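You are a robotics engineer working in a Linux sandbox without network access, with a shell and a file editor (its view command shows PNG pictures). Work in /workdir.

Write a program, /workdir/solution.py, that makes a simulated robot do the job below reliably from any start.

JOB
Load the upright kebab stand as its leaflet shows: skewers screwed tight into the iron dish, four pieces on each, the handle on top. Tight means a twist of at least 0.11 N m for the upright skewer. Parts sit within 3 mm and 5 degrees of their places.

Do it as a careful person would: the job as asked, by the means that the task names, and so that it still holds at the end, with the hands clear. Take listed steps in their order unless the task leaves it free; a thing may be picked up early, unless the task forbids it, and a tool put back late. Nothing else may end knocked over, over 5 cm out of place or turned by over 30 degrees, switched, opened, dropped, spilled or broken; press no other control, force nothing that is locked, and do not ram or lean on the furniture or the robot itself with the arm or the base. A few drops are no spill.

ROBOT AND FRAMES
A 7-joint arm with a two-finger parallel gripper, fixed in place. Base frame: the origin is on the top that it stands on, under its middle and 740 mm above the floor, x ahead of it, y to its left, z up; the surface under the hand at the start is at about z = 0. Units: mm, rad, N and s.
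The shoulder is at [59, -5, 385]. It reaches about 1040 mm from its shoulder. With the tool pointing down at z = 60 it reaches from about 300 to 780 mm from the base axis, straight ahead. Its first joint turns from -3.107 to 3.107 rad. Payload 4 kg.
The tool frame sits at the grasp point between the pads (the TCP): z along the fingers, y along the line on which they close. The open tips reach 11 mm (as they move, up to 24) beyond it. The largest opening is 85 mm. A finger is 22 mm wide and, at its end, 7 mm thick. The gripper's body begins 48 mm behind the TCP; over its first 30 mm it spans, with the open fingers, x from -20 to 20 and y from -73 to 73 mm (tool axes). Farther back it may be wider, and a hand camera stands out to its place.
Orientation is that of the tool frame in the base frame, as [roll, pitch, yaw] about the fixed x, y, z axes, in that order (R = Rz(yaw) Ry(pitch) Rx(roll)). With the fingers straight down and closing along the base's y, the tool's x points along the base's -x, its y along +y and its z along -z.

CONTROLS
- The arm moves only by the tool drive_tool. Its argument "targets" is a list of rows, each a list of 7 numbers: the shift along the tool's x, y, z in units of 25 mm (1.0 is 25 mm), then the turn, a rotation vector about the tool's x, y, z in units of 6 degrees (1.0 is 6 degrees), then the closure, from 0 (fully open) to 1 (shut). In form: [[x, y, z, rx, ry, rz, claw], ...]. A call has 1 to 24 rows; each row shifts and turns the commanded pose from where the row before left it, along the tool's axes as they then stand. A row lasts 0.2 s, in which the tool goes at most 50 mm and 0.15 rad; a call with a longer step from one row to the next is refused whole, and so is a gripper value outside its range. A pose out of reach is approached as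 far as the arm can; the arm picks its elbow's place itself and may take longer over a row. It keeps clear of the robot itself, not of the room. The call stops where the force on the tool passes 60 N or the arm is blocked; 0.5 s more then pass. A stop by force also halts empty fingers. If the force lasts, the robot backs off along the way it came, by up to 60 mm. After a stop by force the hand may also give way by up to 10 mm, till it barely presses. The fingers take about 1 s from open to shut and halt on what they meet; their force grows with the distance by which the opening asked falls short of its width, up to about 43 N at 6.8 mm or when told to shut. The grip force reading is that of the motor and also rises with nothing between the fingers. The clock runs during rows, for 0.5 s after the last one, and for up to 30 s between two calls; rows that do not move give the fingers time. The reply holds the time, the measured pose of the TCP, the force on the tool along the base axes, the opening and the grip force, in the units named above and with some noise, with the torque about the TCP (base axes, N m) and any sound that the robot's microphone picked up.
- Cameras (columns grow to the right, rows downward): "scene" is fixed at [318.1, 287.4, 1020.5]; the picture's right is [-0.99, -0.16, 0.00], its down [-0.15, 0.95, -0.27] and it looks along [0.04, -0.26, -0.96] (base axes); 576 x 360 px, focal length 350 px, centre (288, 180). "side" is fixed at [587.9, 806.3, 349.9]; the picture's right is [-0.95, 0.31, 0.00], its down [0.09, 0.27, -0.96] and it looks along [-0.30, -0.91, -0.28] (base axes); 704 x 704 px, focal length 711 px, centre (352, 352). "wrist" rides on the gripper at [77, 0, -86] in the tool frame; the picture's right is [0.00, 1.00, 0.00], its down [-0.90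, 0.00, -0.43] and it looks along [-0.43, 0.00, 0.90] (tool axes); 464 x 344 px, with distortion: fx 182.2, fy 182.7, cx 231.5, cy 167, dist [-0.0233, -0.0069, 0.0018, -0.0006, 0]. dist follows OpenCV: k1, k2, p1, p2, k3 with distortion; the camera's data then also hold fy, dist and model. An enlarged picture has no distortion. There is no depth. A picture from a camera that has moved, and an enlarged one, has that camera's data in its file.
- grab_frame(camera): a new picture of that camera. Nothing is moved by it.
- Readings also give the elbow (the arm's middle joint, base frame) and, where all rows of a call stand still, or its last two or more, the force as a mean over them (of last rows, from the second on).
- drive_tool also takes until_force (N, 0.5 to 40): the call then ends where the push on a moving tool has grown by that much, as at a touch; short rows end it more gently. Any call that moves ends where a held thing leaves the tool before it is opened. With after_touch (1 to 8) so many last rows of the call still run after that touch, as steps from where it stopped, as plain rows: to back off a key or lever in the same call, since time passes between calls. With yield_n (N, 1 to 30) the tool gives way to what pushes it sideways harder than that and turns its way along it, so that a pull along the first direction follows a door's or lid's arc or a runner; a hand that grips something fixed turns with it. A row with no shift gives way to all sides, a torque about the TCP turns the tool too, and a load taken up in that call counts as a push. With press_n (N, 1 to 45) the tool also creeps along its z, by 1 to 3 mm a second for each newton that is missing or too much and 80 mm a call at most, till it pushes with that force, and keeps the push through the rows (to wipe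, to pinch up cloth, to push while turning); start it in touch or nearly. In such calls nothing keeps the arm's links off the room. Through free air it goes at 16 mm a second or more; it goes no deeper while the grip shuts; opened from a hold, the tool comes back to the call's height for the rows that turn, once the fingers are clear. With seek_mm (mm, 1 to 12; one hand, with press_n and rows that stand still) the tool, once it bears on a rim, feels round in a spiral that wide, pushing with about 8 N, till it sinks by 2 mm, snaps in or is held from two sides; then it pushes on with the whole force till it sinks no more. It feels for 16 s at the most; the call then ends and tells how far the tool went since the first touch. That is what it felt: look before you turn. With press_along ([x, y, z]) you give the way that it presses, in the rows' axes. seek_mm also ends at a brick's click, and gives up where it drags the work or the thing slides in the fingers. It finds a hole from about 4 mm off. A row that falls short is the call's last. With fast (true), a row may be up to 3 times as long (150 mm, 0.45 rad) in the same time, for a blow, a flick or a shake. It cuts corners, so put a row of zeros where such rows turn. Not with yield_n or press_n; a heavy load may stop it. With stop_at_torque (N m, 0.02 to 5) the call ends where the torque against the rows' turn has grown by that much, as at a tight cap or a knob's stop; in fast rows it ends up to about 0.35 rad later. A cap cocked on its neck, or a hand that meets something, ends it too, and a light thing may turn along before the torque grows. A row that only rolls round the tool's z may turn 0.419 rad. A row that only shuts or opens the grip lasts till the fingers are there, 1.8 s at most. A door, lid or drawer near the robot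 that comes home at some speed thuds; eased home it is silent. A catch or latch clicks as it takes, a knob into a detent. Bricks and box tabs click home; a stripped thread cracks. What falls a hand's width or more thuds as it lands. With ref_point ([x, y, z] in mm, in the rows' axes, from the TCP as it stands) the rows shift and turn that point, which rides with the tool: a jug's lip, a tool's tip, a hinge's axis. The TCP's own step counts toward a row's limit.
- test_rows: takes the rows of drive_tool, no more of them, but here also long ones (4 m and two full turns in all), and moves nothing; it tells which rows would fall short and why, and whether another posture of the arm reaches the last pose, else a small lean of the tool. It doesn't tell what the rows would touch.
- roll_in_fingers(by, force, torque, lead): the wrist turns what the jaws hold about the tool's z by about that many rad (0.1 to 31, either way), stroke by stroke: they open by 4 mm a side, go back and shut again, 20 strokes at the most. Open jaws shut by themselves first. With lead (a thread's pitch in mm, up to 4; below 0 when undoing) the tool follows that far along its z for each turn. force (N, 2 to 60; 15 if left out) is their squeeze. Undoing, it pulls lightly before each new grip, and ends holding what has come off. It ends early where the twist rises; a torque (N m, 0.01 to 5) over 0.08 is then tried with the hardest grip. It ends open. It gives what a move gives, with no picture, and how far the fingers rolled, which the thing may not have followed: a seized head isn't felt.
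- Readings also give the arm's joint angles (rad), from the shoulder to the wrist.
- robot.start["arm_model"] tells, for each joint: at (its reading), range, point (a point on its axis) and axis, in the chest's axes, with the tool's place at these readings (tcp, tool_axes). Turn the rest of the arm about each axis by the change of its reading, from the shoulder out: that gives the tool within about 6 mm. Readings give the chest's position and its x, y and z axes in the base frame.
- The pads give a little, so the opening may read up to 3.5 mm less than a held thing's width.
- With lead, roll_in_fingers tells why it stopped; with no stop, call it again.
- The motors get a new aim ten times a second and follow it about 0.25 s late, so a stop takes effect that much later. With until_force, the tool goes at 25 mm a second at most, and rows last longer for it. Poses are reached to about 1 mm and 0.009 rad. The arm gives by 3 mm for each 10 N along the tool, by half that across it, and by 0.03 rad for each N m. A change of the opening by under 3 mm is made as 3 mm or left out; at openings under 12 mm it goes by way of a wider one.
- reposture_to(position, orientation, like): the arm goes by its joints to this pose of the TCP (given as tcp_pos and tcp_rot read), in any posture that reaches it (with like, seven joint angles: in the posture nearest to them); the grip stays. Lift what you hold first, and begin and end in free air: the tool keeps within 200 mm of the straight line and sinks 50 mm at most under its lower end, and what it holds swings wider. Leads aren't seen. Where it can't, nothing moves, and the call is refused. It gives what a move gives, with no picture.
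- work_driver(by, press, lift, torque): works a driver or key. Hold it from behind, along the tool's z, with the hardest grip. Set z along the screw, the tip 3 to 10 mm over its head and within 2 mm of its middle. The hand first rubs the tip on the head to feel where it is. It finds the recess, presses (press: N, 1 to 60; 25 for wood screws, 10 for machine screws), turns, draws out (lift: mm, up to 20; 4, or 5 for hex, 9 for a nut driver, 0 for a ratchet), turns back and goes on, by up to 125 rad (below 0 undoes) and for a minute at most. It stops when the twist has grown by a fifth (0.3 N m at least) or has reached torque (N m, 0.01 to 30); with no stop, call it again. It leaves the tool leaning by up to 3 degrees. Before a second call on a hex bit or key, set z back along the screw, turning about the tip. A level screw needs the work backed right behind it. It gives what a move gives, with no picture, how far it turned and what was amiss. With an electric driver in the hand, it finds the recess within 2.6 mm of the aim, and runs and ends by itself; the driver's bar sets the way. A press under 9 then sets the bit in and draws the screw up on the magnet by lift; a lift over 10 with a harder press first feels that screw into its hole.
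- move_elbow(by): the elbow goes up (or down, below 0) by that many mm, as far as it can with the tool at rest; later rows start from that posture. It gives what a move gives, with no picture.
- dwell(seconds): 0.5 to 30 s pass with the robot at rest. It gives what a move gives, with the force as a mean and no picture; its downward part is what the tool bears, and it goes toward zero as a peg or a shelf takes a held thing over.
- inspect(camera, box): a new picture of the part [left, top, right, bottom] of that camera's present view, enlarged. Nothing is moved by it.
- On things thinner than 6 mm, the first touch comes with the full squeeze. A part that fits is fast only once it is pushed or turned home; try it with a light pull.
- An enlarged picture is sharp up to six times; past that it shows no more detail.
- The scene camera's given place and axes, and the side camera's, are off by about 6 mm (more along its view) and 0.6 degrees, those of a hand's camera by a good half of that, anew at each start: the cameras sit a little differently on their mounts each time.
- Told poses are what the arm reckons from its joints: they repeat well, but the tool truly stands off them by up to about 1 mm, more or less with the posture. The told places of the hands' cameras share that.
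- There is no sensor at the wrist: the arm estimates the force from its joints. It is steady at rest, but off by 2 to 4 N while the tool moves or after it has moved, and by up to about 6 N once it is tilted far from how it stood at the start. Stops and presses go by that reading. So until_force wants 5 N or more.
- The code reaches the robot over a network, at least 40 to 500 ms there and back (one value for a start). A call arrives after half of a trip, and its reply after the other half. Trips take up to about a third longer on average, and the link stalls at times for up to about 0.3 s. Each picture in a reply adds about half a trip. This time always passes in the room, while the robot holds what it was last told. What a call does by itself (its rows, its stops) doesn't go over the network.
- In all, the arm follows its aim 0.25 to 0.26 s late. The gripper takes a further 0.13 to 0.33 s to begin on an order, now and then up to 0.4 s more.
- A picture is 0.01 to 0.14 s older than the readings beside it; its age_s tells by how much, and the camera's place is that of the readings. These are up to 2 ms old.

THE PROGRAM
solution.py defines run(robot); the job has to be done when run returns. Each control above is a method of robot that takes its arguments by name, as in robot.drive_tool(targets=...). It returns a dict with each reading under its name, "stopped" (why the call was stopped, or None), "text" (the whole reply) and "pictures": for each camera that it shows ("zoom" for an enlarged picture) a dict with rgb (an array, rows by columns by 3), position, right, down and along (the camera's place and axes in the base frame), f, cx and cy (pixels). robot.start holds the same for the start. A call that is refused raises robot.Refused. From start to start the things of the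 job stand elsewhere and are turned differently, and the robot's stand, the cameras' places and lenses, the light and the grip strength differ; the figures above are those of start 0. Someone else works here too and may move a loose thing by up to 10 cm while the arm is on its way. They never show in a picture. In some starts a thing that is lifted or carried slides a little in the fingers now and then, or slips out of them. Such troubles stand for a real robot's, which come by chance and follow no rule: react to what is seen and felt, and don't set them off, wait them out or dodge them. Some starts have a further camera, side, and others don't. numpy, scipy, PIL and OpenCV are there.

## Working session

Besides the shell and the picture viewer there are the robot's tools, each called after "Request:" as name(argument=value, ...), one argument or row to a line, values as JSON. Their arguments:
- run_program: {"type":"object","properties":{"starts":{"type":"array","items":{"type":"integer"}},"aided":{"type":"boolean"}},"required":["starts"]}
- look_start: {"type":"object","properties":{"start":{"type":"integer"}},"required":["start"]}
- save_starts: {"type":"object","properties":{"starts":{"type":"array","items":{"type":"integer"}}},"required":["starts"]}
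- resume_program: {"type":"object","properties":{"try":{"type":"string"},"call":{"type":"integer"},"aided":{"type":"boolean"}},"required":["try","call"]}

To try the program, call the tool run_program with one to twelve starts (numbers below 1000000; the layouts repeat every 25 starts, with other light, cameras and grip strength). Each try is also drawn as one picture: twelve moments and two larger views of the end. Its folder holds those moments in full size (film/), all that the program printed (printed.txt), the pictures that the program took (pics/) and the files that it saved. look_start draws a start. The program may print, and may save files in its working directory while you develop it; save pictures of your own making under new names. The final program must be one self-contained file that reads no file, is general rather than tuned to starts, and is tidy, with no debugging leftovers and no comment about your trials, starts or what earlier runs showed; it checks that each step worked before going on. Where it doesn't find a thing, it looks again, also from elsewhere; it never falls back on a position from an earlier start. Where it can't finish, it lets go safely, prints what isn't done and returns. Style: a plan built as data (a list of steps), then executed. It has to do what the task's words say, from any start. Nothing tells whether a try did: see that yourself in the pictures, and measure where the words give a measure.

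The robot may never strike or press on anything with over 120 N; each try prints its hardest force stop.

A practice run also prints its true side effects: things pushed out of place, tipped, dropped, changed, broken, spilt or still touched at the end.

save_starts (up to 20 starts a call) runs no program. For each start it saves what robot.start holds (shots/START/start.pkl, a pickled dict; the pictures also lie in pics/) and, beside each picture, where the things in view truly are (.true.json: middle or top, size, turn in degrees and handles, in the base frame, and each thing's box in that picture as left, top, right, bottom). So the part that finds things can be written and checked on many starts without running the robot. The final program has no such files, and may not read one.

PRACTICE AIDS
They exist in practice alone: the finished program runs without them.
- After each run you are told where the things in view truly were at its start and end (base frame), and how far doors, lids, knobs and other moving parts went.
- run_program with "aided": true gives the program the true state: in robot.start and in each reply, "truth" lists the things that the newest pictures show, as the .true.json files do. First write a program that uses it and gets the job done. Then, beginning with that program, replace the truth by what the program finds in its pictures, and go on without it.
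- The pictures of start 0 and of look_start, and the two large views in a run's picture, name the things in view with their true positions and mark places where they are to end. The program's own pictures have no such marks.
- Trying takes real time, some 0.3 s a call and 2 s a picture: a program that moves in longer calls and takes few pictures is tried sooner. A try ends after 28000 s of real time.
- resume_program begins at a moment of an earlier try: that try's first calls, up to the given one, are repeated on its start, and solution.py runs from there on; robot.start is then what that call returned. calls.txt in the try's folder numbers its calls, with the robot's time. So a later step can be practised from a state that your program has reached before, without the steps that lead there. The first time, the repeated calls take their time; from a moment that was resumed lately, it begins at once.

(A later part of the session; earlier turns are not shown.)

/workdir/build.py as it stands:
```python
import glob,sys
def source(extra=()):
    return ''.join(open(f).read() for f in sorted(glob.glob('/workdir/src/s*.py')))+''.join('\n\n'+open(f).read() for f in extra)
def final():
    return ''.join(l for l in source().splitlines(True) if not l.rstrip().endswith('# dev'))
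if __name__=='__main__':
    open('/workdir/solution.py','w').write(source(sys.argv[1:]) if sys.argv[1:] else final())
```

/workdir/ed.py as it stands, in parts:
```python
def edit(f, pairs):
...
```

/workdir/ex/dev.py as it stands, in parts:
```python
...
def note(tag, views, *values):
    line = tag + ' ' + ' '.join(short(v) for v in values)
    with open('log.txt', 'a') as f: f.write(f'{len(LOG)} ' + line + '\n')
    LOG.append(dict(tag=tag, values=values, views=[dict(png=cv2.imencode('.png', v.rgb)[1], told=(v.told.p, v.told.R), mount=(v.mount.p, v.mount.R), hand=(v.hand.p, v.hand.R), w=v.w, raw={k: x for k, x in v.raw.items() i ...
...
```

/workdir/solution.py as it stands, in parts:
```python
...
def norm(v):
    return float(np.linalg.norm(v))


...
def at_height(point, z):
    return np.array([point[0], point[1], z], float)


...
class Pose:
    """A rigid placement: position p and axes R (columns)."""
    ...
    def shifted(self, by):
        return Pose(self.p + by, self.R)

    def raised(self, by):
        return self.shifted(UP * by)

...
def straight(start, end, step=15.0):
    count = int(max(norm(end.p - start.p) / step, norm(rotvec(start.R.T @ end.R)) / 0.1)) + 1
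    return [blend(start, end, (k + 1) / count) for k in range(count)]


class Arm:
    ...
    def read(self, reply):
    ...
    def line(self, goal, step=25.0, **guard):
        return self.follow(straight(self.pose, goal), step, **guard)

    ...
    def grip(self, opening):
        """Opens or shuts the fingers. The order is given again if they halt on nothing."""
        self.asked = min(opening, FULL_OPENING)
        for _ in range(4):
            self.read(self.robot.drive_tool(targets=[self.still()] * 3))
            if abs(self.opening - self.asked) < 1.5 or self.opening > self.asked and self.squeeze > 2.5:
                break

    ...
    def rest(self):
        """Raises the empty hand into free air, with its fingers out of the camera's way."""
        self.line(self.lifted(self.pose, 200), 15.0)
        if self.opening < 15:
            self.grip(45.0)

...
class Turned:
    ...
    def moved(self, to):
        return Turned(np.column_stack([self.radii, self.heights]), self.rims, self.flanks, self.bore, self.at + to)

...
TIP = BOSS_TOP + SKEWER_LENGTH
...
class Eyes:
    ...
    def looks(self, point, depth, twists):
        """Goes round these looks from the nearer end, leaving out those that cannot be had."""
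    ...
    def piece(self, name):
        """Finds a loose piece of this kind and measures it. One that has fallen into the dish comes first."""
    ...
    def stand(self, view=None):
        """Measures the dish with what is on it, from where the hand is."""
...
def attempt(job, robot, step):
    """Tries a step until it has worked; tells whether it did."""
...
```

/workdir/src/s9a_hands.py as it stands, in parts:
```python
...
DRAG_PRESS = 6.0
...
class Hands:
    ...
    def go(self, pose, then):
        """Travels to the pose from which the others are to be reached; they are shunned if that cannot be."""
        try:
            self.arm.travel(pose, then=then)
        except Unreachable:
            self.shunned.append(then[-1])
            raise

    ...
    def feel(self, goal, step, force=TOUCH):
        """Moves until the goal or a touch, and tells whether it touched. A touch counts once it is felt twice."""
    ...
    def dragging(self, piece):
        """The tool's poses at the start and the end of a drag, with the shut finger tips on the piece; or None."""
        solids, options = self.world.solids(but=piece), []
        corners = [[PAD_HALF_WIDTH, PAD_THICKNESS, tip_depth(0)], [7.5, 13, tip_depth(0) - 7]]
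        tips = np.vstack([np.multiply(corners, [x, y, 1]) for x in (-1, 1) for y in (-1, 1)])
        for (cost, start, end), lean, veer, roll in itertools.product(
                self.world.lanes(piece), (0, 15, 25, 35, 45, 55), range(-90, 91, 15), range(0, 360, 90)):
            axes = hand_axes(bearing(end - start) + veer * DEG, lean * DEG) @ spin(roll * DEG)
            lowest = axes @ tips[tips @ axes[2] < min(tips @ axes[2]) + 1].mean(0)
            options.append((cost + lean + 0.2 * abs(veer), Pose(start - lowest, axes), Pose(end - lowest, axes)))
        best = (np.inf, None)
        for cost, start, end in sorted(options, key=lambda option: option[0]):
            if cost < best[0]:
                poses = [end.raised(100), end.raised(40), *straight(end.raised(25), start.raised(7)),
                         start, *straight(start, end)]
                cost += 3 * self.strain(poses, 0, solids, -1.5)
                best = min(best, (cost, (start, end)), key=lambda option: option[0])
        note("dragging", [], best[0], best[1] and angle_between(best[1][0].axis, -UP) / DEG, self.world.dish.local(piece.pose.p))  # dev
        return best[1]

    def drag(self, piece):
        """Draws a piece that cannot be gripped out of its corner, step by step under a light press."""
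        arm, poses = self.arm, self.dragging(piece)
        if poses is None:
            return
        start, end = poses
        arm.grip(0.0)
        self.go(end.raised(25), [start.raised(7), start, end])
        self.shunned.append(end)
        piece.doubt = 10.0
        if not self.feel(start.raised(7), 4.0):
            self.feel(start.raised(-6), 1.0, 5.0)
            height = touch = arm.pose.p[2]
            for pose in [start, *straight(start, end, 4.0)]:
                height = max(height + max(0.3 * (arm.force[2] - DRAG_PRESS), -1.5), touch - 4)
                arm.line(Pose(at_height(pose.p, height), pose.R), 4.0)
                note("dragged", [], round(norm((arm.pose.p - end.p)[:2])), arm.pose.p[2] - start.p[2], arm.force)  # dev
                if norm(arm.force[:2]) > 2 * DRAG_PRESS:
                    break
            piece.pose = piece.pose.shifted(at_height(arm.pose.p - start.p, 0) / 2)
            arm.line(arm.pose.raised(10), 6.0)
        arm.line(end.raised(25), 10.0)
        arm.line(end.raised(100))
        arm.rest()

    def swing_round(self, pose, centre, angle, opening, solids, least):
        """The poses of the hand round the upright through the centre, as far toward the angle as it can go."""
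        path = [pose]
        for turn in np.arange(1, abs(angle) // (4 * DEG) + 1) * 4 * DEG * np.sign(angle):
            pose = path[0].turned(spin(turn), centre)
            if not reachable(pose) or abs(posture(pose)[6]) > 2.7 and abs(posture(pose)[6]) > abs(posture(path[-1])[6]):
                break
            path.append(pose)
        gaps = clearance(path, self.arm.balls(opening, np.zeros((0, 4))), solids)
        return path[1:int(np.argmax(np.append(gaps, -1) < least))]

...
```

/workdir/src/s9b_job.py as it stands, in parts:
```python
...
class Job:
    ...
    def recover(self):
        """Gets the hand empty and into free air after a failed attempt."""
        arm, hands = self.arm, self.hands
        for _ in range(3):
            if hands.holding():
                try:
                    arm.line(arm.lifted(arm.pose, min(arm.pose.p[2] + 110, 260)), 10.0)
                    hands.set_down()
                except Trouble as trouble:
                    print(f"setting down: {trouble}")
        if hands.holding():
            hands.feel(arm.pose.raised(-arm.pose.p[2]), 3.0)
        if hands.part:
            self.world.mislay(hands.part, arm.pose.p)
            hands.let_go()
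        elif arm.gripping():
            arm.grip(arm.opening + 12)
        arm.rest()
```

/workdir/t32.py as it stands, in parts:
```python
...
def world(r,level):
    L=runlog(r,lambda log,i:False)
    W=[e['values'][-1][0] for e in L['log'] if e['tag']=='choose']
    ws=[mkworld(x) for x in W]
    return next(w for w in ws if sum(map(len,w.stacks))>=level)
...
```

```bash
cd /workdir; cat src/s2_arm.py
```

```text
# --------------------------------------------------------------------------
# The arm: reach, the hand's outline, and moves
# --------------------------------------------------------------------------

SHOULDER = np.array([60.0, 0.0, 385.0])
UPPER_ARM, FOREARM, HAND_LENGTH = 420.8, 314.3, 309.5
WRIST_REACH = (255.0, 722.0)
FULL_OPENING = 85.0
PAD_LENGTH, PAD_HALF_WIDTH, PAD_THICKNESS = 37.5, 11.0, 7.0
PALM = 48.0
LOOSENED = "left the tool"
ROBOT_SOLIDS = [
    block(Pose(), [-85, -122, 0], [132, 225, 104]),
    post(Pose([60, 0, 0]), 62, 0, 460),
    post(Pose([-50, 175, 0]), 50, 0, 1200),
]


class Trouble(Exception):
    """An attempt at a step did not work out."""


class Unreachable(Trouble):
    """The hand has no way to a pose."""


def tip_depth(opening):
    """How far the finger tips reach beyond the TCP at this opening."""
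    return float(np.sqrt(57.5 ** 2 - (opening / 2 - 5.7) ** 2) - 33.0)


@functools.lru_cache(maxsize=None)
def hand_balls(opening):
    """The hand at this opening, as balls in the tool frame."""
    y, tip = opening / 2, tip_depth(opening)
    knuckle = 60 + opening * 0.16
    parts = [
        balls_in_box([-20, -42, -104], [20, 42, -62], 20),
        balls_in_box([-20, -24, -70], [20, 24, -PALM]),
        balls_in_box([-54, -20, -122], [-30, 20, -83]),
        balls_in_box([31, -47, -164], [77, 47, -141], 12),
        balls_along([0, 0, -135], [0, 0, -260], 40),
        balls_along([40, 0, -122], [70, 0, -106], 9),
        [[80, 0, -100, 21], [0, 0, -HAND_LENGTH, 62]],
    ]
    for side in (-1, 1):
        parts += [
            balls_in_box([-PAD_HALF_WIDTH, side * y, tip - PAD_LENGTH],
                         [PAD_HALF_WIDTH, side * (y + PAD_THICKNESS), tip]),
            balls_in_box([-7.5, side * (y + 3), tip - 42], [7.5, side * (y + 13), tip - 6]),
            balls_in_box([-16, side * y, tip - 58], [16, side * (y + 31), tip - 40]),
        ]
        for x in (-8, 8):
            parts.append(balls_along([x, side * (y + 23), tip - 52], [x, side * (knuckle - 8), -82], 9))
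            parts.append(balls_along([1.5 * x, side * (y + 7), tip - 48], [1.5 * x, side * 13, -75], 8))
    return np.vstack(parts)


def finger_solids(pose, opening):
    """What the fingers hide from the hand camera."""
    y, tip = opening / 2 + 0.3, tip_depth(opening)
    sides = pose, pose @ Pose(R=spin(np.pi))
    return [block(side, low, high) for side in sides for low, high in (
        ([-12.5, y, tip - 40], [12.5, y + 9, tip + 1.5]),
        ([-9, y, tip - 44], [9, y + 16, tip - 5]),
        ([-18, y + 3, tip - 75], [18, y + 34, tip - 36]))]


def wrist_of(pose):
    return pose.p - pose.axis * HAND_LENGTH


def arm_plane(wrist):
    """Joints 1, 2 and 4 with the elbow on top, the forearm's direction and the elbow's axis."""
    to_wrist = wrist - SHOULDER
    turn, span = bearing(to_wrist), norm(to_wrist)
    elbow = np.arccos(np.clip((span ** 2 - UPPER_ARM ** 2 - FOREARM ** 2) / (2 * UPPER_ARM * FOREARM), -1, 1))
    shoulder = np.arccos(to_wrist[2] / span) - np.arctan2(FOREARM * np.sin(elbow), UPPER_ARM + FOREARM * np.cos(elbow))
    forearm = heading(turn) * np.sin(shoulder + elbow) + UP * np.cos(shoulder + elbow)
    return (turn, shoulder, elbow), forearm, heading(turn + np.pi / 2)


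def untwisted_axes(wrist, direction):
    """The tool's axes when it points this way and is not rolled against the forearm."""
    _, forearm, across = arm_plane(wrist)
    x = np.cross(forearm, across)
    return swing(forearm, direction) @ np.column_stack([x, np.cross(forearm, x), forearm])


def twist_of(pose):
    relative = untwisted_axes(wrist_of(pose), pose.axis).T @ pose.R
    return -bearing(relative[:, 0])


def posture(pose):
    """Joint angles that roughly reach the pose with the elbow on top."""
    (turn, shoulder, elbow), forearm, across = arm_plane(wrist_of(pose))
    hinge = np.cross(forearm, pose.axis)
    side = 1.0 if hinge @ across >= 0 else -1.0
    bend = side * angle_between(forearm, pose.axis)
    roll = np.arctan2(side * hinge @ np.cross(across, forearm), side * hinge @ across)
    roll *= min(1.0, abs(bend) / 0.35)
    return np.array([turn, shoulder, 0.0, elbow, roll, bend, twist_of(pose) - roll])


def reachable(pose, slack=0.0):
    to_wrist = wrist_of(pose) - SHOULDER
    if not WRIST_REACH[0] - slack <= norm(to_wrist) <= WRIST_REACH[1] + slack or norm(to_wrist[:2]) < 170:
        return False
    q = np.abs(posture(pose))
    return bool(q[0] < 2.9 and q[1] < 2.0 and q[5] < 1.9 and q[6] < 2.85 + slack / 40)


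def between(start, end):
    """Poses from start to end that keep the wrist in reach and joint 7 within its range."""
    wrists = wrist_of(start), wrist_of(end)
    twists = twist_of(start), twist_of(end)
    turn = abs(twists[1] - twists[0]) + angle_between(start.axis, end.axis)
    count = int(max(norm(wrists[1] - wrists[0]) / 20, turn / 0.1)) + 1
    nearest = min(260.0, *(norm((w - SHOULDER)[:2]) for w in wrists))
    poses = []
    for s in np.arange(1, count) / count:
        wrist = wrists[0] + s * (wrists[1] - wrists[0]) - SHOULDER
        least = np.sqrt(max(nearest ** 2, WRIST_REACH[0] ** 2 - wrist[2] ** 2))
        wrist[:2] = unit(wrist[:2]) * max(norm(wrist[:2]), least)
        direction = unit(start.axis + s * (end.axis - start.axis))
        axes = untwisted_axes(wrist + SHOULDER, direction) @ spin(-twists[0] - s * (twists[1] - twists[0]))
        poses.append(Pose(wrist + SHOULDER + direction * HAND_LENGTH, axes))
    return poses + [end]


def blend(start, end, share):
    return Pose(start.p + share * (end.p - start.p), start.R @ rot(rotvec(start.R.T @ end.R) * share))


def straight(start, end, step=15.0):
    count = int(max(norm(end.p - start.p) / step, norm(rotvec(start.R.T @ end.R)) / 0.1)) + 1
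    return [blend(start, end, (k + 1) / count) for k in range(count)]


class Arm:
    """Moves the hand through the known obstacles and keeps the latest readings."""

    def __init__(self, robot, solids):
        self.robot, self.solids = robot, solids
        self.load = None
        self.read(robot.start)
        self.asked = min(self.opening, FULL_OPENING)

    @property
    def closure(self):
        return float(1 - self.asked / FULL_OPENING)

    def read(self, reply):
        self.reply = reply
        self.pose = Pose(reply["tcp_pos"], Rotation.from_euler("xyz", reply["tcp_rot"]).as_matrix())
        self.joints = np.array(reply["joint angles"])
        self.opening, self.squeeze = reply["width"], reply["grasp_force"]
        self.force = np.array(reply.get("mean force", reply["contact_force"]))
        self.torque = np.array(reply["wrist_torque"])
        return reply["stopped"]

    def balls(self, opening=None, load=None):
        """The hand, with what it carries."""
        balls = hand_balls(round(min(FULL_OPENING, self.opening if opening is None else opening)))
        load = self.load if load is None else load
        return balls if load is None else np.vstack([balls, load])

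    def rows(self, path, step):
        """Rows of drive_tool that follow the path from where the tool is, starting and ending gently."""
        path = [self.pose] + path
        effort = np.cumsum([0.0] + [max(norm(b.p - a.p) / step, norm(rotvec(a.R.T @ b.R)) / 0.135, 1e-6)
                                    for a, b in zip(path, path[1:])])
        shares = np.ones(int(effort[-1]) + 1)
        if len(shares) > 2 and step > 10:
            shares = np.concatenate([[0.4], shares, [0.4]])
        rows, last = [], self.pose
        for place in np.interp(np.cumsum(shares) / shares.sum() * effort[-1], effort, np.arange(len(path))):
            k = min(int(place), len(path) - 2)
            pose = blend(path[k], path[k + 1], place - k)
            change = last.inverse() @ pose
            rows.append([*(change.p / 25).tolist(), *(rotvec(change.R) / (6 * DEG)).tolist(), self.closure])
            last = pose
        return rows

    def can_follow(self, path):
        """Asks the robot whether its joints allow the path."""
        rows = self.rows(path, 40.0)
        group = len(rows) // 24 + 1
        merged = []
        for first in range(0, len(rows), group):
            change = Pose()
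            for row in rows[first:first + group]:
                change = change @ Pose(np.array(row[:3]) * 25, rot(np.array(row[3:6]) * 6 * DEG))
            merged.append([*(change.p / 25).tolist(), *(rotvec(change.R) / (6 * DEG)).tolist(), self.closure])
        reply = self.robot.test_rows(targets=merged)
        return "would fall short" not in reply

    def drive(self, rows, **guard):
        """Runs the rows; returns why they stopped early, if they did."""
        for part in np.array_split(rows, (len(rows) + 23) // 24):
            stopped = self.read(self.robot.drive_tool(targets=part.tolist(), **guard))
            if stopped:
                break
        if stopped and "passed its limit" in stopped:
            raise Trouble("the hand has struck something")
        if self.load is not None and (stopped and LOOSENED in stopped or not self.gripping()):
            self.grip(self.asked)
            if not self.gripping():
                raise Trouble("the part has slipped out of the fingers")
        return stopped

    def follow(self, path, step=40.0, **guard):
        """Drives along the path; returns why it stopped early, if it did."""
        for _ in range(3):
            stopped = self.drive(self.rows(path, step) + [self.still()] * (0 if guard else 2), **guard)
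            if not stopped or LOOSENED not in stopped:
                break
            gone = np.argmin([norm(pose.p - self.pose.p) + 100 * norm(pose.R - self.pose.R) for pose in path])
            path = path[min(gone + 1, len(path) - 1):]
        return stopped

    def line(self, goal, step=25.0, **guard):
        return self.follow(straight(self.pose, goal), step, **guard)

    def settle(self, goal, point=(0, 0, 0), within=1.2):
        """Takes out the error at this point of the tool's frame, as far as the joints' steps allow."""
        for _ in range(6):
            error = goal(point) - self.pose(point)
            if norm(rotvec(self.pose.R.T @ goal.R)) > 0.015:
                self.follow([goal])
            elif norm(error * [1, 1, 0.5]) > within:
                self.follow([self.pose.shifted(error)])
            else:
                break

    def roll(self, angle, sink=0.0):
        """Turns the tool about its own z and advances along it."""
        count = int(abs(angle) / 0.3) + 1
        row = [0, 0, sink / count / 25, 0, 0, angle / count / (6 * DEG), self.closure]
        return self.drive([row] * count + [self.still()])

    def still(self):
        return [0, 0, 0, 0, 0, 0, self.closure]

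    def grip(self, opening):
        """Opens or shuts the fingers. The order is given again if they halt on nothing."""
        self.asked = min(opening, FULL_OPENING)
        for _ in range(4):
            self.read(self.robot.drive_tool(targets=[self.still()] * 3))
            if abs(self.opening - self.asked) < 1.5 or self.opening > self.asked and self.squeeze > 2.5:
                break

    def gripping(self):
        """Whether something keeps the fingers apart."""
        return self.opening - self.asked + 0.25 * min(self.squeeze, 2.0) > 1.0

    def rest(self):
        """Raises the empty hand into free air, with its fingers out of the camera's way."""
        self.line(self.lifted(self.pose, 200), 15.0)
        if self.opening < 15:
            self.grip(45.0)

    def route(self, goal, margin):
        """A clear path to the goal: the direct one, or else the lowest one that goes over things."""
        balls, solids = self.balls(), self.solids()
        ends = clearance([self.pose, goal], balls, solids)
        for height in (0, 60, 100, 140, 180, 220, 260, 300, 340, 380, 420):
            over = [self.lifted(pose, height) for pose in (self.pose, goal)]
            rise = straight(self.pose, over[0]) if over[0] is not self.pose else []
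            fall = straight(over[1], goal) if over[1] is not goal else []
            across = between(*over)
            if not all(reachable(pose, 5) for pose in across + fall):
                continue
            gaps = [clearance(part, balls, solids).min() if part else margin for part in (rise, across, fall)]
            if (gaps[0] >= min(ends[0], 3) - 3 and gaps[2] >= min(ends[1], 3) - 1
                    and gaps[1] >= min(margin, max(ends.min(), 0.4 * margin) - 0.5)):
                return rise + across + fall
        raise Unreachable("no clear way for the hand")

    @staticmethod
    def lifted(pose, height):
        """The pose raised to this height, drawn inward where the arm would not reach."""
        if pose.p[2] >= height:
            return pose
        pose = pose.raised(height - pose.p[2])
        to_wrist = wrist_of(pose) - SHOULDER
        allowed = np.sqrt(max((WRIST_REACH[1] - 2) ** 2 - to_wrist[2] ** 2, 0))
        return pose.shifted(-heading(bearing(to_wrist)) * max(0, norm(to_wrist[:2]) - allowed))

    def straighten(self):
        """Brings the elbow back on top, with the hand in free air."""
        balls, solids = self.balls(), self.solids()
        for height in (0, 200, 260, 320, 380):
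            pose = self.lifted(self.pose, height)
            if clearance([pose.raised(-30)], balls, solids)[0] > 30:
                break
        if pose is not self.pose:
            self.line(pose)
        try:
            self.read(self.robot.reposture_to(position=self.reply["tcp_pos"], orientation=self.reply["tcp_rot"],
                                              like=posture(self.pose).tolist()))
        except self.robot.Refused:
            pass

    def travel(self, goal, margin=20.0, then=()):
        """Goes to the goal through free air, in a posture from which the poses after it can be reached."""
        for _ in range(5):
            stopped = self.follow(self.way(goal, margin, list(then)))
            if not stopped and norm(self.pose.p - goal.p) < 5:
                return
        raise Unreachable(f"the hand did not arrive ({stopped})")

    def way(self, goal, margin, then):
        """A path to the goal that the joints allow; the posture is changed first if need be."""
        changes = [self.straighten, lambda: self.jump(goal, margin)]
        crooked = abs(self.joints[2]) > 0.9 or abs(self.joints[4]) > 2.0
        for prepare in changes if crooked else [None] + changes:
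            if prepare:
                prepare()
            path = self.route(goal, margin)
            if self.can_follow(path + then):
                return path
        raise Unreachable("the arm cannot get there")

    def jump(self, goal, margin):
        """Goes high over the goal and takes up the posture that suits it."""
        high = self.lifted(goal, 330)
        self.follow(self.route(high, margin))
        try:
            self.read(self.robot.reposture_to(position=high.p.tolist(), like=posture(high).tolist(),
                                              orientation=Rotation.from_matrix(high.R).as_euler("xyz").tolist()))
        except self.robot.Refused as refusal:
            raise Unreachable(f"the arm cannot get there ({refusal})") from refusal
```

```bash
cd /workdir; d=runs/029_start705; sed -n 236,275p $d/log.txt | cut -c1-200; grep -n "limit" $d/calls.txt | cut -c1-250; sed -n 1,3p $d/calls.txt | cut -c1-250
```

```text
235 DROP onion [-10.43   7.33 184.19]
236 EXTRA {} ['heard: thud']
237 truth [[132.0, -59.0, 14.0], [-32.0, 5.0, 15.0]]
238 TROUBLE x 
239 STEP thread the onion piece on skewer 1 1397.50
240 height onion 0.00 0.00
241 height onion 22.21 18.08
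242 height onion 0.00 0.00
243 piece onion [1120, 1133, 1116] 0.08 [ 183.26 -220.43   17.42] 1.50
244 choose onion None 
245 choose onion None 
246 dragging 68.27 15.00 [-31.51   5.67  16.69]
247 STOP stopped in row 6: the held thing left the tool; the commanded pose is now the measured one
248 STOP stopped in row 8: the force on the tool passed its limit at 90 N (the readings are from after the stop); the commanded pose is now the measured one
249 TROUBLE the hand has struck something 
250 STEP thread the onion piece on skewer 1 1475.10
251 height onion 0.00 0.00
252 height onion 0.00 0.00
253 height onion 0.00 0.00
254 piece onion [0] inf None None
255 STOP stopped in row 11: the force on the tool passed its limit at 61 N (the readings are from after the stop); the commanded pose is now the measured one
256 TROUBLE the hand has struck something 
257 STEP thread the onion piece on skewer 1 1514.90
258 height onion 0.00 0.00
259 height onion 0.00 0.00
260 height onion 0.00 0.00
261 STOP stopped in row 17: the force on the tool passed its limit at 62 N (the readings are from after the stop); the commanded pose is now the measured one
262 TROUBLE the hand has struck something 
263 STEP thread the onion piece on skewer 1 1554.00
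264 height onion 0.00 0.00
265 height onion 0.00 0.00
266 height onion 0.00 0.00
267 piece onion [0] inf None None
268 piece onion [1058, 1078, 1085] 0.08 [533.8  -69.77   9.18] 1.50
269 choose onion (18, 6, 48.0) 
270 take onion 34.80 7.30 [-0.39  0.15  0.41]
271 stand 0.16 [-14.98   3.35   0.07] 0.13
272 TROUBLE the stand is not where it was 
1 2.0 s drive_tool
2 3.0 s drive_tool
3 3.1 s grab_frame
```

View /workdir/runs/029_start705/film.png

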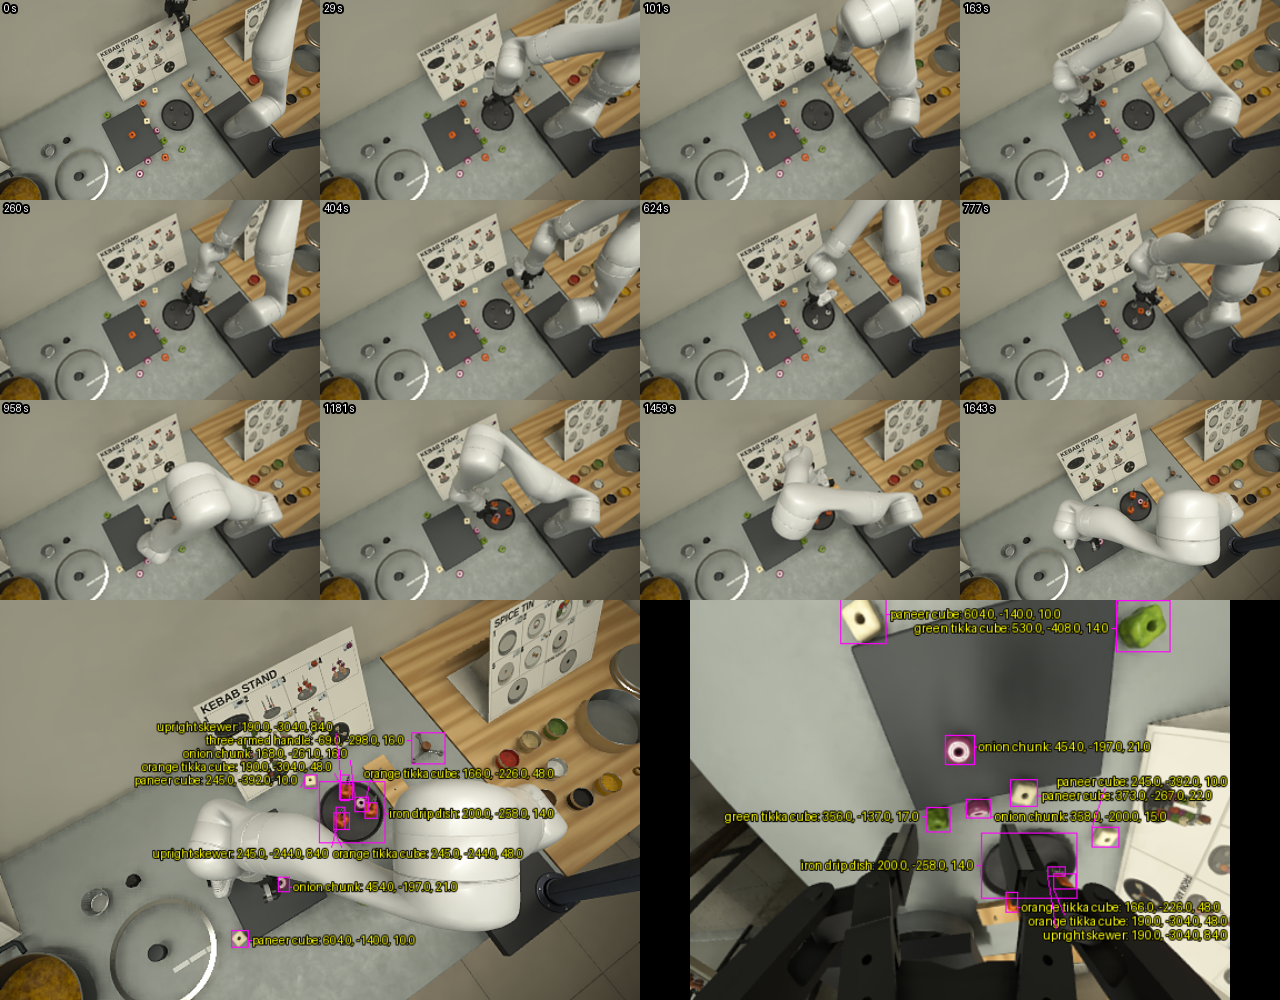

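```bash
cd /workdir; d=runs/029_start707; n=$(grep -n "DROP paneer" $d/log.txt | tail -1 | cut -d: -f1); tail -n +$n $d/log.txt | grep -v " height " | cut -c1-150 | head -48; echo; d=runs/029_start717; n=$(grep -n "DROP onion" $d/log.txt | tail -1 | cut -d: -f1); tail -n +$n $d/log.txt | grep -v " height \|dragged" | cut -c1-130 | grep "take\|dragging\|TROUBLE\|truth\|choose onion (" | head -30
```

```text
369 DROP paneer [  0.75  -9.97 184.69]
370 EXTRA {} ['heard: thud']
371 truth [[-24.0, 42.0, 117.0], [42.0, -33.0, 17.0], [47.0, 1.0, 117.0]]
372 TROUBLE x 
373 STEP thread the paneer piece on skewer 3 2510.30
377 piece paneer [907, 1148, 1225] 0.15 [ 325.05 -278.41   16.2 ] 6.01
378 choose paneer None 
379 choose paneer None 
380 choose paneer (181, 36, 48.146680246862175) 
381 take paneer 32.80 0.10 [-0.28 -0.67  0.19]
382 TROUBLE the paneer is not between the fingers 
383 STEP thread the paneer piece on skewer 3 2592.00
387 piece paneer [1201, 1164, 986] 0.17 [ 325.15 -278.52   16.61] 5.84
388 choose paneer None 
389 choose paneer None 
390 choose paneer (243, 42, 39.462418799342295) 
391 take paneer 29.50 0.00 [-0.24 -0.02 -0.03]
392 TROUBLE the paneer is not between the fingers 
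393 STEP thread the paneer piece on skewer 3 2660.50
397 piece paneer [1211, 1152, 981] 0.17 [ 324.54 -278.81   16.82] 5.82
398 choose paneer None 
399 choose paneer None 
400 choose paneer (181, 36, 48.14668024686216) 
401 take paneer 32.80 0.10 [0.2  0.71 0.61]
402 TROUBLE the paneer is not between the fingers 
403 STEP thread the paneer piece on skewer 3 2731.80
407 piece paneer [1207, 1166, 986] 0.21 [ 324.55 -278.86   16.76] 5.84
408 choose paneer None 
409 choose paneer None 
410 choose paneer (267, 36, 42.14668024686216) 
411 take paneer 32.40 0.10 [-0.45 -0.17 -0.36]
412 TROUBLE the paneer is not between the fingers 
413 STEP thread the paneer piece on skewer 3 2806.00
417 piece paneer [1174, 1150, 996] 0.19 [ 324.66 -278.75   17.18] 7.32
418 choose paneer None 
419 choose paneer None 
420 choose paneer (247, 30, 42.146680246862175) 
421 take paneer 32.80 0.20 [ 0.03  0.09 -0.25]
422 TROUBLE the paneer is not between the fingers 

280 truth [[0.0, -1.0, 16.0], [19.0, 52.0, 16.0], [-22.0, 40.0, 71.0]]
281 TROUBLE x 
291 dragging 181.79 35.00 [-0.67 -1.19 16.74]
309 truth [[26.0, -44.0, 16.0], [19.0, 52.0, 16.0], [-22.0, 40.0, 71.0]]
311 choose onion (24, 18, 48.0) 
312 take onion 34.70 8.50 [ 0.67 -0.3   0.57]
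322 dragging 205.00 55.00 [18.64 53.26 16.31]
327 truth [[47.0, 0.0, 71.0], [17.0, 53.0, 16.0], [-22.0, 40.0, 71.0]]
331 dragging 232.38 15.00 [16.9  53.15 16.33]
339 truth [[46.0, -3.0, 71.0], [18.0, 49.0, 16.0], [-23.0, 39.0, 71.0]]
343 dragging 289.34 15.00 [18.04 49.74 16.51]
348 truth [[46.0, -3.0, 71.0], [20.0, 53.0, 16.0], [-23.0, 39.0, 71.0]]
353 choose onion (294, 42, 48.0) 
354 choose onion (294, 42, 48.0) 
355 take onion 32.50 0.00 [-0.51 -0.16 -0.66]
356 TROUBLE the onion is not between the fingers 
359 choose onion (261, 6, 48.0) 
360 choose onion (261, 6, 48.0) 
361 take onion 32.50 0.20 [-0.18  0.42  0.08]
362 TROUBLE the onion is not between the fingers 
367 dragging 337.66 15.00 [20.98 55.22 18.52]
372 truth [[46.0, -3.0, 71.0], [21.0, 54.0, 16.0], [-23.0, 39.0, 71.0]]
374 choose onion (286, 12, 42.0) 
375 choose onion (286, 12, 42.0) 
376 take onion 32.50 0.00 [ 0.    0.36 -0.4 ]
377 TROUBLE the onion is not between the fingers 
382 dragging 377.48 45.00 [21.11 55.06 18.12]
385 truth [[46.0, -3.0, 71.0], [21.0, 53.0, 16.0], [-23.0, 39.0, 71.0]]
389 dragging 429.59 0.00 [21.27 54.17 18.84]
392 truth [[46.0, -3.0, 71.0], [20.0, 52.0, 16.0], [-24.0, 39.0, 71.0]]
```

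```bash
cd /workdir; python - <<'E'
from ed import edit
edit('s9a_hands.py',[
("""                poses = [end.raised(100), end.raised(40), *straight(end.raised(25), start.raised(7)),
                         start, *straight(start, end)]
""","""                poses = [*(end.raised(height) for height in (TIP, 100, 70, 40)),
                         *straight(end.raised(25), start.raised(7)), start, *straight(start, end)]
"""),
(("    def drag(self, piece):","    def swing_round("),'''    def drag(self, piece):
        """Draws a piece that cannot be gripped out of its corner, feeling all the way down to it."""
        arm, poses = self.arm, self.dragging(piece)
        if poses is None:
            return
        start, end = poses
        arm.grip(0.0)
        self.go(end.raised(TIP), [end.raised(25), start.raised(7), start, end])
        self.shunned.append(end)
        piece.doubt = 10.0
        if not self.feel(end.raised(25), 5.0):
            if not self.feel(start.raised(7), 4.0):
                self.stroke(start, end)
                piece.pose = piece.pose.shifted(at_height(arm.pose.p - start.p, 0) / 2)
                arm.line(arm.pose.raised(10), 6.0)
            self.feel(end.raised(25), 5.0)
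        arm.line(end.raised(TIP), 15.0)
        arm.rest()

    def stroke(self, start, end):
        """Touches down at the start and goes toward the end, step by step under a light press."""
        arm = self.arm
        self.feel(start.raised(-6), 1.0, 5.0)
        height = touch = arm.pose.p[2]
        for pose in [start, *straight(start, end, 4.0)]:
            height = max(height + max(0.3 * (arm.force[2] - DRAG_PRESS), -1.5), touch - 4)
            arm.line(Pose(at_height(pose.p, height), pose.R), 4.0)
            note("dragged", [], round(norm((arm.pose.p - end.p)[:2])), arm.pose.p[2] - start.p[2], arm.force)  # dev
            if norm(arm.force[:2]) > 2 * DRAG_PRESS:
                break

''')])
edit('s9b_job.py',[
('''"""Gets the hand empty and into free air after a failed attempt."""''','''"""After a failed attempt, gets the hand empty and into free air, and sees whether the stand has moved."""'''),
("""            arm.grip(arm.opening + 12)
        arm.rest()
""","""            arm.grip(arm.opening + 12)
        arm.rest()
        if self.posts:
            for _ in self.eyes.looks(self.world.dish.p, 240, (0,)):
                self.eyes.stand()
""")])
E
python build.py ex/dev.py ex/butter2.py; python -c "import ast;ast.parse(open('solution.py').read())"; cat ex/butter.py
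```

```text
_bring = Hands.bring
RNG = []
DROPS = []
def _dropping(self, poses):
    arm, world = self.arm, self.world
    if not RNG: RNG.append(np.random.default_rng(int(abs(arm.robot.start['tcp_pos'][0] * 10) + arm.reply['t'] * 10)))
    rng = RNG[0]
    to_stand = norm((poses[0].p - world.dish.p)[:2]) < 60
    chance = 0.3 if self.part.kind else 0.6 if self.part.name == 'handle' else 0.1
    if to_stand and rng.random() < chance and DROPS.count(self.part.name) < 2:
        path = arm.way(self.for_part(poses[0]), 20.0, [])
        arm.follow(path[:max(1, len(path) - int(rng.integers(0, min(len(path), 8))))])
        DROPS.append(self.part.name)
        note('DROP', [], self.part.name, self.held_pose().p, world.dish.local(self.held_pose().p))
        asked = arm.asked
        arm.grip(arm.opening + 10); arm.read(arm.robot.dwell(seconds=2)); arm.grip(asked)
        t = arm.robot.grab_frame(camera='scene').get('truth', [])
        note('truth', [], [world.dish.local(x['centre']).round().tolist() for x in t if self.part.name in x['name']].__repr__())
        raise Trouble('x')
    return _bring(self, poses)
Hands.bring = _dropping
```

Request:
run_program(
  starts=[705,801,802,806,811,816],
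  aided=true,
)

```text
start 705: the program ran to its end; ended at 2635 s after 1452 calls; force stops 0; side effects: none; picture: runs/030_start705/film.png
truly, at the start (base frame, mm): iron drip dish middle [220.0, -212.0, 14.0], turned -172.0 degrees; orange tikka cube middle [471.0, -245.0, 26.0], turned -173.0 degrees; orange tikka cube middle [393.0, -68.0, 14.0], turned -107.0 degrees; orange tikka cube middle [339.0, -362.0, 14.0], turned 30.0 degrees; onion chunk middle [358.0, -200.0, 15.0], turned -117.0 degrees; onion chunk middle [472.0, -100.0, 15.0], turned 51.0 degrees; onion chunk middle [534.0, -70.0, 9.0], turned -73.0 degrees; green tikka cube middle [356.0, -137.0, 17.0], turned 178.0 degrees; green tikka cube middle [302.0, -55.0, 14.0], turned 122.0 degrees; green tikka cube middle [530.0, -408.0, 14.0], turned -152.0 degrees; paneer cube middle [373.0, -267.0, 22.0], turned 63.0 degrees; paneer cube middle [604.0, -140.0, 10.0], turned -79.0 degrees; paneer cube middle [245.0, -392.0, 10.0], turned 67.0 degrees; three-armed handle middle [-69.0, -298.0, 16.0], turned -77.0 degrees; upright skewer middle [65.0, -175.0, 80.0], turned -180.0 degrees; upright skewer middle [65.0, -245.0, 80.0], turned -180.0 degrees
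truly, at the end (base frame, mm): iron drip dish middle [220.0, -211.0, 14.0], turned -176.0 degrees; orange tikka cube middle [178.0, -190.0, 48.0], turned 64.0 degrees; orange tikka cube middle [224.0, -258.0, 48.0], turned 92.0 degrees; orange tikka cube middle [260.0, -185.0, 48.0], turned -148.0 degrees; onion chunk middle [178.0, -191.0, 71.0], turned -21.0 degrees; onion chunk middle [260.0, -185.0, 71.0], turned 85.0 degrees; onion chunk middle [224.0, -259.0, 71.0], turned -156.0 degrees; green tikka cube middle [178.0, -191.0, 94.0], turned 152.0 degrees; green tikka cube middle [224.0, -258.0, 94.0], turned 4.0 degrees; green tikka cube middle [259.0, -185.0, 94.0], turned 124.0 degrees; paneer cube middle [178.0, -190.0, 117.0], turned 63.0 degrees; paneer cube middle [260.0, -185.0, 117.0], turned -57.0 degrees; paneer cube middle [224.0, -257.0, 117.0], turned 3.0 degrees; three-armed handle middle [230.0, -204.0, 148.0], turned -56.0 degrees; upright skewer middle [223.0, -258.0, 84.0], turned 172.0 degrees; upright skewer middle [260.0, -185.0, 84.0], turned -147.0 degrees
thread the orange piece on skewer 1: x
thread the onion piece on skewer 1: x
thread the onion piece on skewer 1: x
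thread the green piece on skewer 1: x
thread the green piece on skewer 1: the green piece has shifted in the
thread the paneer piece on skewer 1: x
The kebab stand is loaded.
real 2118 cpu 216

start 801: the program ran to its end; ended at 2884 s after 1312 calls; force stops 0; side effects: none; picture: runs/030_start801/film.png
truly, at the start (base frame, mm): iron drip dish middle [620.0, -105.0, 14.0], turned 152.0 degrees; orange tikka cube middle [530.0, 113.0, 14.0], turned 124.0 degrees; orange tikka cube middle [405.0, 210.0, 14.0], turned -144.0 degrees; orange tikka cube middle [453.0, -140.0, 14.0], turned 22.0 degrees; onion chunk middle [506.0, -219.0, 9.0], turned -4.0 degrees; onion chunk middle [352.0, -215.0, 9.0], turned -54.0 degrees; onion chunk middle [480.0, 186.0, 9.0], turned -84.0 degrees; green tikka cube middle [444.0, 55.0, 26.0], turned -108.0 degrees; green tikka cube middle [262.0, 47.0, 14.0], turned 44.0 degrees; green tikka cube middle [331.0, 136.0, 16.0], turned 45.0 degrees; paneer cube middle [433.0, -195.0, 10.0], turned 38.0 degrees; paneer cube middle [554.0, 32.0, 22.0], turned 157.0 degrees; paneer cube middle [283.0, -140.0, 10.0], turned -20.0 degrees; three-armed handle middle [859.0, -325.0, 16.0], turned -93.0 degrees; upright skewer middle [603.0, -438.0, 80.0], turned -23.0 degrees; upright skewer middle [631.0, -374.0, 80.0], turned -23.0 degrees
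truly, at the end (base frame, mm): iron drip dish middle [614.0, -104.0, 14.0], turned 146.0 degrees; orange tikka cube middle [660.0, -108.0, 48.0], turned -5.0 degrees; orange tikka cube middle [587.0, -144.0, 48.0], turned 145.0 degrees; orange tikka cube middle [593.0, -63.0, 48.0], turned 118.0 degrees; onion chunk middle [593.0, -62.0, 71.0], turned -31.0 degrees; onion chunk middle [587.0, -144.0, 71.0], turned -83.0 degrees; onion chunk middle [661.0, -108.0, 71.0], turned -90.0 degrees; green tikka cube middle [661.0, -108.0, 94.0], turned 175.0 degrees; green tikka cube middle [593.0, -62.0, 94.0], turned -155.0 degrees; green tikka cube middle [588.0, -143.0, 94.0], turned 145.0 degrees; paneer cube middle [588.0, -144.0, 117.0], turned -34.0 degrees; paneer cube middle [592.0, -62.0, 117.0], turned 117.0 degrees; paneer cube middle [660.0, -108.0, 117.0], turned -94.0 degrees; three-armed handle middle [626.0, -105.0, 148.0], turned -94.0 degrees; upright skewer middle [593.0, -62.0, 84.0], turned 92.0 degrees; upright skewer middle [588.0, -143.0, 84.0], turned -83.0 degrees
thread the orange piece on skewer 1: x
thread the onion piece on skewer 3: x
thread the onion piece on skewer 3: x
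thread the green piece on skewer 3: x
thread the green piece on skewer 3: the green piece has shifted in the
thread the paneer piece on skewer 1: x
thread the paneer piece on skewer 3: the paneer is not between the fin
The kebab stand is loaded.
real 2271 cpu 245

start 802: the program ran to its end; ended at 1979 s after 1179 calls; force stops 0; side effects: none; picture: runs/030_start802/film.png
truly, at the start (base frame, mm): iron drip dish middle [501.0, -100.0, 14.0], turned 133.0 degrees; orange tikka cube middle [160.0, 37.0, 14.0], turned -109.0 degrees; orange tikka cube middle [317.0, 28.0, 26.0], turned -26.0 degrees; orange tikka cube middle [395.0, 184.0, 26.0], turned -155.0 degrees; onion chunk middle [350.0, -153.0, 9.0], turned -51.0 degrees; onion chunk middle [280.0, 97.0, 21.0], turned -176.0 degrees; onion chunk middle [410.0, -18.0, 15.0], turned -166.0 degrees; green tikka cube middle [223.0, 167.0, 14.0], turned 129.0 degrees; green tikka cube middle [468.0, 157.0, 17.0], turned 24.0 degrees; green tikka cube middle [389.0, 86.0, 26.0], turned -173.0 degrees; paneer cube middle [296.0, 235.0, 10.0], turned 78.0 degrees; paneer cube middle [250.0, -98.0, 10.0], turned -109.0 degrees; paneer cube middle [614.0, -19.0, 10.0], turned -90.0 degrees; three-armed handle middle [809.0, -195.0, 16.0], turned -63.0 degrees; upright skewer middle [522.0, -315.0, 80.0], turned -54.0 degrees; upright skewer middle [578.0, -274.0, 80.0], turned -54.0 degrees
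truly, at the end (base frame, mm): iron drip dish middle [503.0, -100.0, 14.0], turned 123.0 degrees; orange tikka cube middle [501.0, -53.0, 48.0], turned -85.0 degrees; orange tikka cube middle [546.0, -121.0, 48.0], turned -79.0 degrees; orange tikka cube middle [464.0, -125.0, 48.0], turned 32.0 degrees; onion chunk middle [501.0, -53.0, 71.0], turned 179.0 degrees; onion chunk middle [530.0, -226.0, 9.0], turned 167.0 degrees; onion chunk middle [463.0, -125.0, 71.0], turned 5.0 degrees; green tikka cube middle [544.0, -121.0, 103.0], turned 62.0 degrees; green tikka cube middle [464.0, -125.0, 94.0], turned -58.0 degrees; green tikka cube middle [545.0, -122.0, 76.0], turned 153.0 degrees; paneer cube middle [296.0, 235.0, 10.0], turned 78.0 degrees; paneer cube middle [250.0, -98.0, 10.0], turned -109.0 degrees; paneer cube middle [614.0, -19.0, 10.0], turned -90.0 degrees; three-armed handle middle [809.0, -195.0, 16.0], turned -63.0 degrees; upright skewer middle [545.0, -121.0, 84.0], turned -79.0 degrees; upright skewer middle [464.0, -126.0, 84.0], turned -140.0 degrees
thread the onion piece on skewer 2: no clear way for the hand
setting down: no clear way for the hand
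thread the onion piece on skewer 3: x
thread the onion piece on skewer 3: the onion piece has shifted in the
thread the green piece on skewer 1: x
thread the green piece on skewer 1: the green piece has shifted in the
thread the green piece on skewer 1: the green piece is not in its plac
thread the green piece on skewer 3: no green piece is in sight
thread the green piece on skewer 3: no green piece is in sight
thread the green piece on skewer 3: no green piece is in sight
thread the green piece on skewer 3: no green piece is in sight
thread the green piece on skewer 3: no green piece is in sight
thread the green piece on skewer 3: no green piece is in sight
Not done: thread the green piece on skewer 3; square the green piece o
real 1475 cpu 113

start 806: the program ran to its end; ended at 2705 s after 1347 calls; force stops 0; side effects: none; picture: runs/030_start806/film.png
truly, at the start (base frame, mm): iron drip dish middle [362.0, -543.0, 14.0], turned 179.0 degrees; orange tikka cube middle [244.0, -194.0, 26.0], turned 158.0 degrees; orange tikka cube middle [236.0, -487.0, 14.0], turned 157.0 degrees; orange tikka cube middle [141.0, -235.0, 17.0], turned 53.0 degrees; onion chunk middle [437.0, -136.0, 9.0], turned 142.0 degrees; onion chunk middle [138.0, -440.0, 9.0], turned -178.0 degrees; onion chunk middle [108.0, -359.0, 9.0], turned 130.0 degrees; green tikka cube middle [451.0, -263.0, 14.0], turned 131.0 degrees; green tikka cube middle [275.0, -304.0, 26.0], turned 172.0 degrees; green tikka cube middle [115.0, -298.0, 14.0], turned -47.0 degrees; paneer cube middle [443.0, -202.0, 14.0], turned 81.0 degrees; paneer cube middle [453.0, -421.0, 10.0], turned -146.0 degrees; paneer cube middle [336.0, -402.0, 10.0], turned 42.0 degrees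; three-armed handle middle [118.0, -794.0, 16.0], turned -43.0 degrees; upright skewer middle [238.0, -689.0, 80.0], turned -89.0 degrees; upright skewer middle [308.0, -687.0, 80.0], turned -89.0 degrees
truly, at the end (base frame, mm): iron drip dish middle [365.0, -541.0, 14.0], turned 167.0 degrees; orange tikka cube middle [410.0, -527.0, 48.0], turned 106.0 degrees; orange tikka cube middle [355.0, -587.0, 48.0], turned 76.0 degrees; orange tikka cube middle [331.0, -510.0, 48.0], turned 137.0 degrees; onion chunk middle [411.0, -527.0, 71.0], turned 146.0 degrees; onion chunk middle [355.0, -587.0, 71.0], turned 66.0 degrees; onion chunk middle [331.0, -510.0, 71.0], turned -98.0 degrees; green tikka cube middle [331.0, -509.0, 94.0], turned -133.0 degrees; green tikka cube middle [355.0, -588.0, 94.0], turned 74.0 degrees; green tikka cube middle [410.0, -528.0, 94.0], turned -73.0 degrees; paneer cube middle [410.0, -527.0, 117.0], turned 17.0 degrees; paneer cube middle [331.0, -509.0, 117.0], turned 47.0 degrees; paneer cube middle [355.0, -587.0, 117.0], turned 168.0 degrees; three-armed handle middle [377.0, -538.0, 148.0], turned -73.0 degrees; upright skewer middle [355.0, -587.0, 84.0], turned 167.0 degrees; upright skewer middle [410.0, -527.0, 84.0], turned -71.0 degrees
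stand skewer 1 on its stud: the skewer has met something too soon
stand skewer 3 on its stud: the skewer has shifted in the fingers
thread the green piece on skewer 2: x
thread the paneer piece on skewer 1: x
thread the paneer piece on skewer 1: the paneer is not between the fin
thread the paneer piece on skewer 1: the paneer is not between the fin
The kebab stand is loaded.
real 2170 cpu 251

start 811: the program ran to its end; ended at 2510 s after 1328 calls; force stops 0; side effects: none; picture: runs/030_start811/film.png
truly, at the start (base frame, mm): iron drip dish middle [383.0, -4.0, 14.0], turned -139.0 degrees; orange tikka cube middle [555.0, 269.0, 26.0], turned -81.0 degrees; orange tikka cube middle [444.0, -137.0, 14.0], turned 141.0 degrees; orange tikka cube middle [712.0, 211.0, 14.0], turned -54.0 degrees; onion chunk middle [472.0, 325.0, 9.0], turned -33.0 degrees; onion chunk middle [704.0, 64.0, 9.0], turned -111.0 degrees; onion chunk middle [351.0, 170.0, 9.0], turned 97.0 degrees; green tikka cube middle [542.0, 101.0, 26.0], turned -173.0 degrees; green tikka cube middle [599.0, -40.0, 14.0], turned 83.0 degrees; green tikka cube middle [600.0, 153.0, 26.0], turned -17.0 degrees; paneer cube middle [450.0, 158.0, 22.0], turned 44.0 degrees; paneer cube middle [496.0, -95.0, 10.0], turned 36.0 degrees; paneer cube middle [755.0, 176.0, 10.0], turned 15.0 degrees; three-armed handle middle [268.0, -292.0, 16.0], turned 63.0 degrees; upright skewer middle [268.0, -127.0, 80.0], turned -134.0 degrees; upright skewer middle [318.0, -176.0, 80.0], turned -134.0 degrees
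truly, at the end (base frame, mm): iron drip dish middle [377.0, -3.0, 14.0], turned -151.0 degrees; orange tikka cube middle [330.0, -2.0, 48.0], turned -92.0 degrees; orange tikka cube middle [400.0, -44.0, 48.0], turned 119.0 degrees; orange tikka cube middle [401.0, 38.0, 48.0], turned -29.0 degrees; onion chunk middle [402.0, 37.0, 71.0], turned 84.0 degrees; onion chunk middle [331.0, -2.0, 71.0], turned 160.0 degrees; onion chunk middle [400.0, -44.0, 71.0], turned -37.0 degrees; green tikka cube middle [400.0, -44.0, 94.0], turned 29.0 degrees; green tikka cube middle [402.0, 37.0, 94.0], turned 58.0 degrees; green tikka cube middle [330.0, -2.0, 94.0], turned 88.0 degrees; paneer cube middle [400.0, -45.0, 117.0], turned -157.0 degrees; paneer cube middle [402.0, 37.0, 117.0], turned 59.0 degrees; paneer cube middle [330.0, -2.0, 117.0], turned -91.0 degrees; three-armed handle middle [366.0, -2.0, 148.0], turned 89.0 degrees; upright skewer middle [400.0, -44.0, 84.0], turned 167.0 degrees; upright skewer middle [401.0, 37.0, 84.0], turned -75.0 degrees
thread the orange piece on skewer 1: x
thread the onion piece on skewer 2: x
thread the onion piece on skewer 3: x
thread the green piece on skewer 3: x
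thread the paneer piece on skewer 1: the part has slipped out of the f
thread the paneer piece on skewer 3: the paneer piece has shifted in t
thread the paneer piece on skewer 3: x
The kebab stand is loaded.
real 2031 cpu 209

start 816: the program ran to its end; ended at 2313 s after 1283 calls; force stops 0; side effects: none; picture: runs/030_start816/film.png
truly, at the start (base frame, mm): iron drip dish middle [178.0, -213.0, 14.0], turned 105.0 degrees; orange tikka cube middle [469.0, -358.0, 26.0], turned 177.0 degrees; orange tikka cube middle [523.0, -263.0, 26.0], turned -41.0 degrees; orange tikka cube middle [518.0, -207.0, 26.0], turned -165.0 degrees; onion chunk middle [433.0, -50.0, 9.0], turned 169.0 degrees; onion chunk middle [513.0, -443.0, 9.0], turned -111.0 degrees; onion chunk middle [192.0, -386.0, 9.0], turned 70.0 degrees; green tikka cube middle [348.0, -325.0, 26.0], turned 70.0 degrees; green tikka cube middle [498.0, -66.0, 14.0], turned -156.0 degrees; green tikka cube middle [568.0, -397.0, 14.0], turned 4.0 degrees; paneer cube middle [361.0, -82.0, 10.0], turned -111.0 degrees; paneer cube middle [333.0, -231.0, 22.0], turned -123.0 degrees; paneer cube middle [560.0, -143.0, 10.0], turned -64.0 degrees; three-armed handle middle [-128.0, -311.0, 16.0], turned 170.0 degrees; upright skewer middle [-8.0, -178.0, 80.0], turned -179.0 degrees; upright skewer middle [-6.0, -248.0, 80.0], turned -179.0 degrees
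truly, at the end (base frame, mm): iron drip dish middle [176.0, -233.0, 14.0], turned 91.0 degrees; orange tikka cube middle [198.0, -191.0, 48.0], turned 114.0 degrees; orange tikka cube middle [129.0, -234.0, 48.0], turned 170.0 degrees; orange tikka cube middle [200.0, -274.0, 48.0], turned 122.0 degrees; onion chunk middle [128.0, -234.0, 71.0], turned 73.0 degrees; onion chunk middle [198.0, -192.0, 71.0], turned 100.0 degrees; onion chunk middle [200.0, -273.0, 71.0], turned -47.0 degrees; green tikka cube middle [200.0, -273.0, 94.0], turned -59.0 degrees; green tikka cube middle [198.0, -192.0, 94.0], turned 150.0 degrees; green tikka cube middle [128.0, -234.0, 94.0], turned -88.0 degrees; paneer cube middle [200.0, -273.0, 117.0], turned 121.0 degrees; paneer cube middle [199.0, -192.0, 117.0], turned -119.0 degrees; paneer cube middle [128.0, -234.0, 117.0], turned -179.0 degrees; three-armed handle middle [182.0, -243.0, 148.0], turned -149.0 degrees; upright skewer middle [200.0, -273.0, 84.0], turned -161.0 degrees; upright skewer middle [129.0, -234.0, 84.0], turned -117.0 degrees
thread the orange piece on skewer 2: x
thread the onion piece on skewer 1: x
thread the onion piece on skewer 3: x
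thread the green piece on skewer 2: x
The kebab stand is loaded.
real 1782 cpu 175
```

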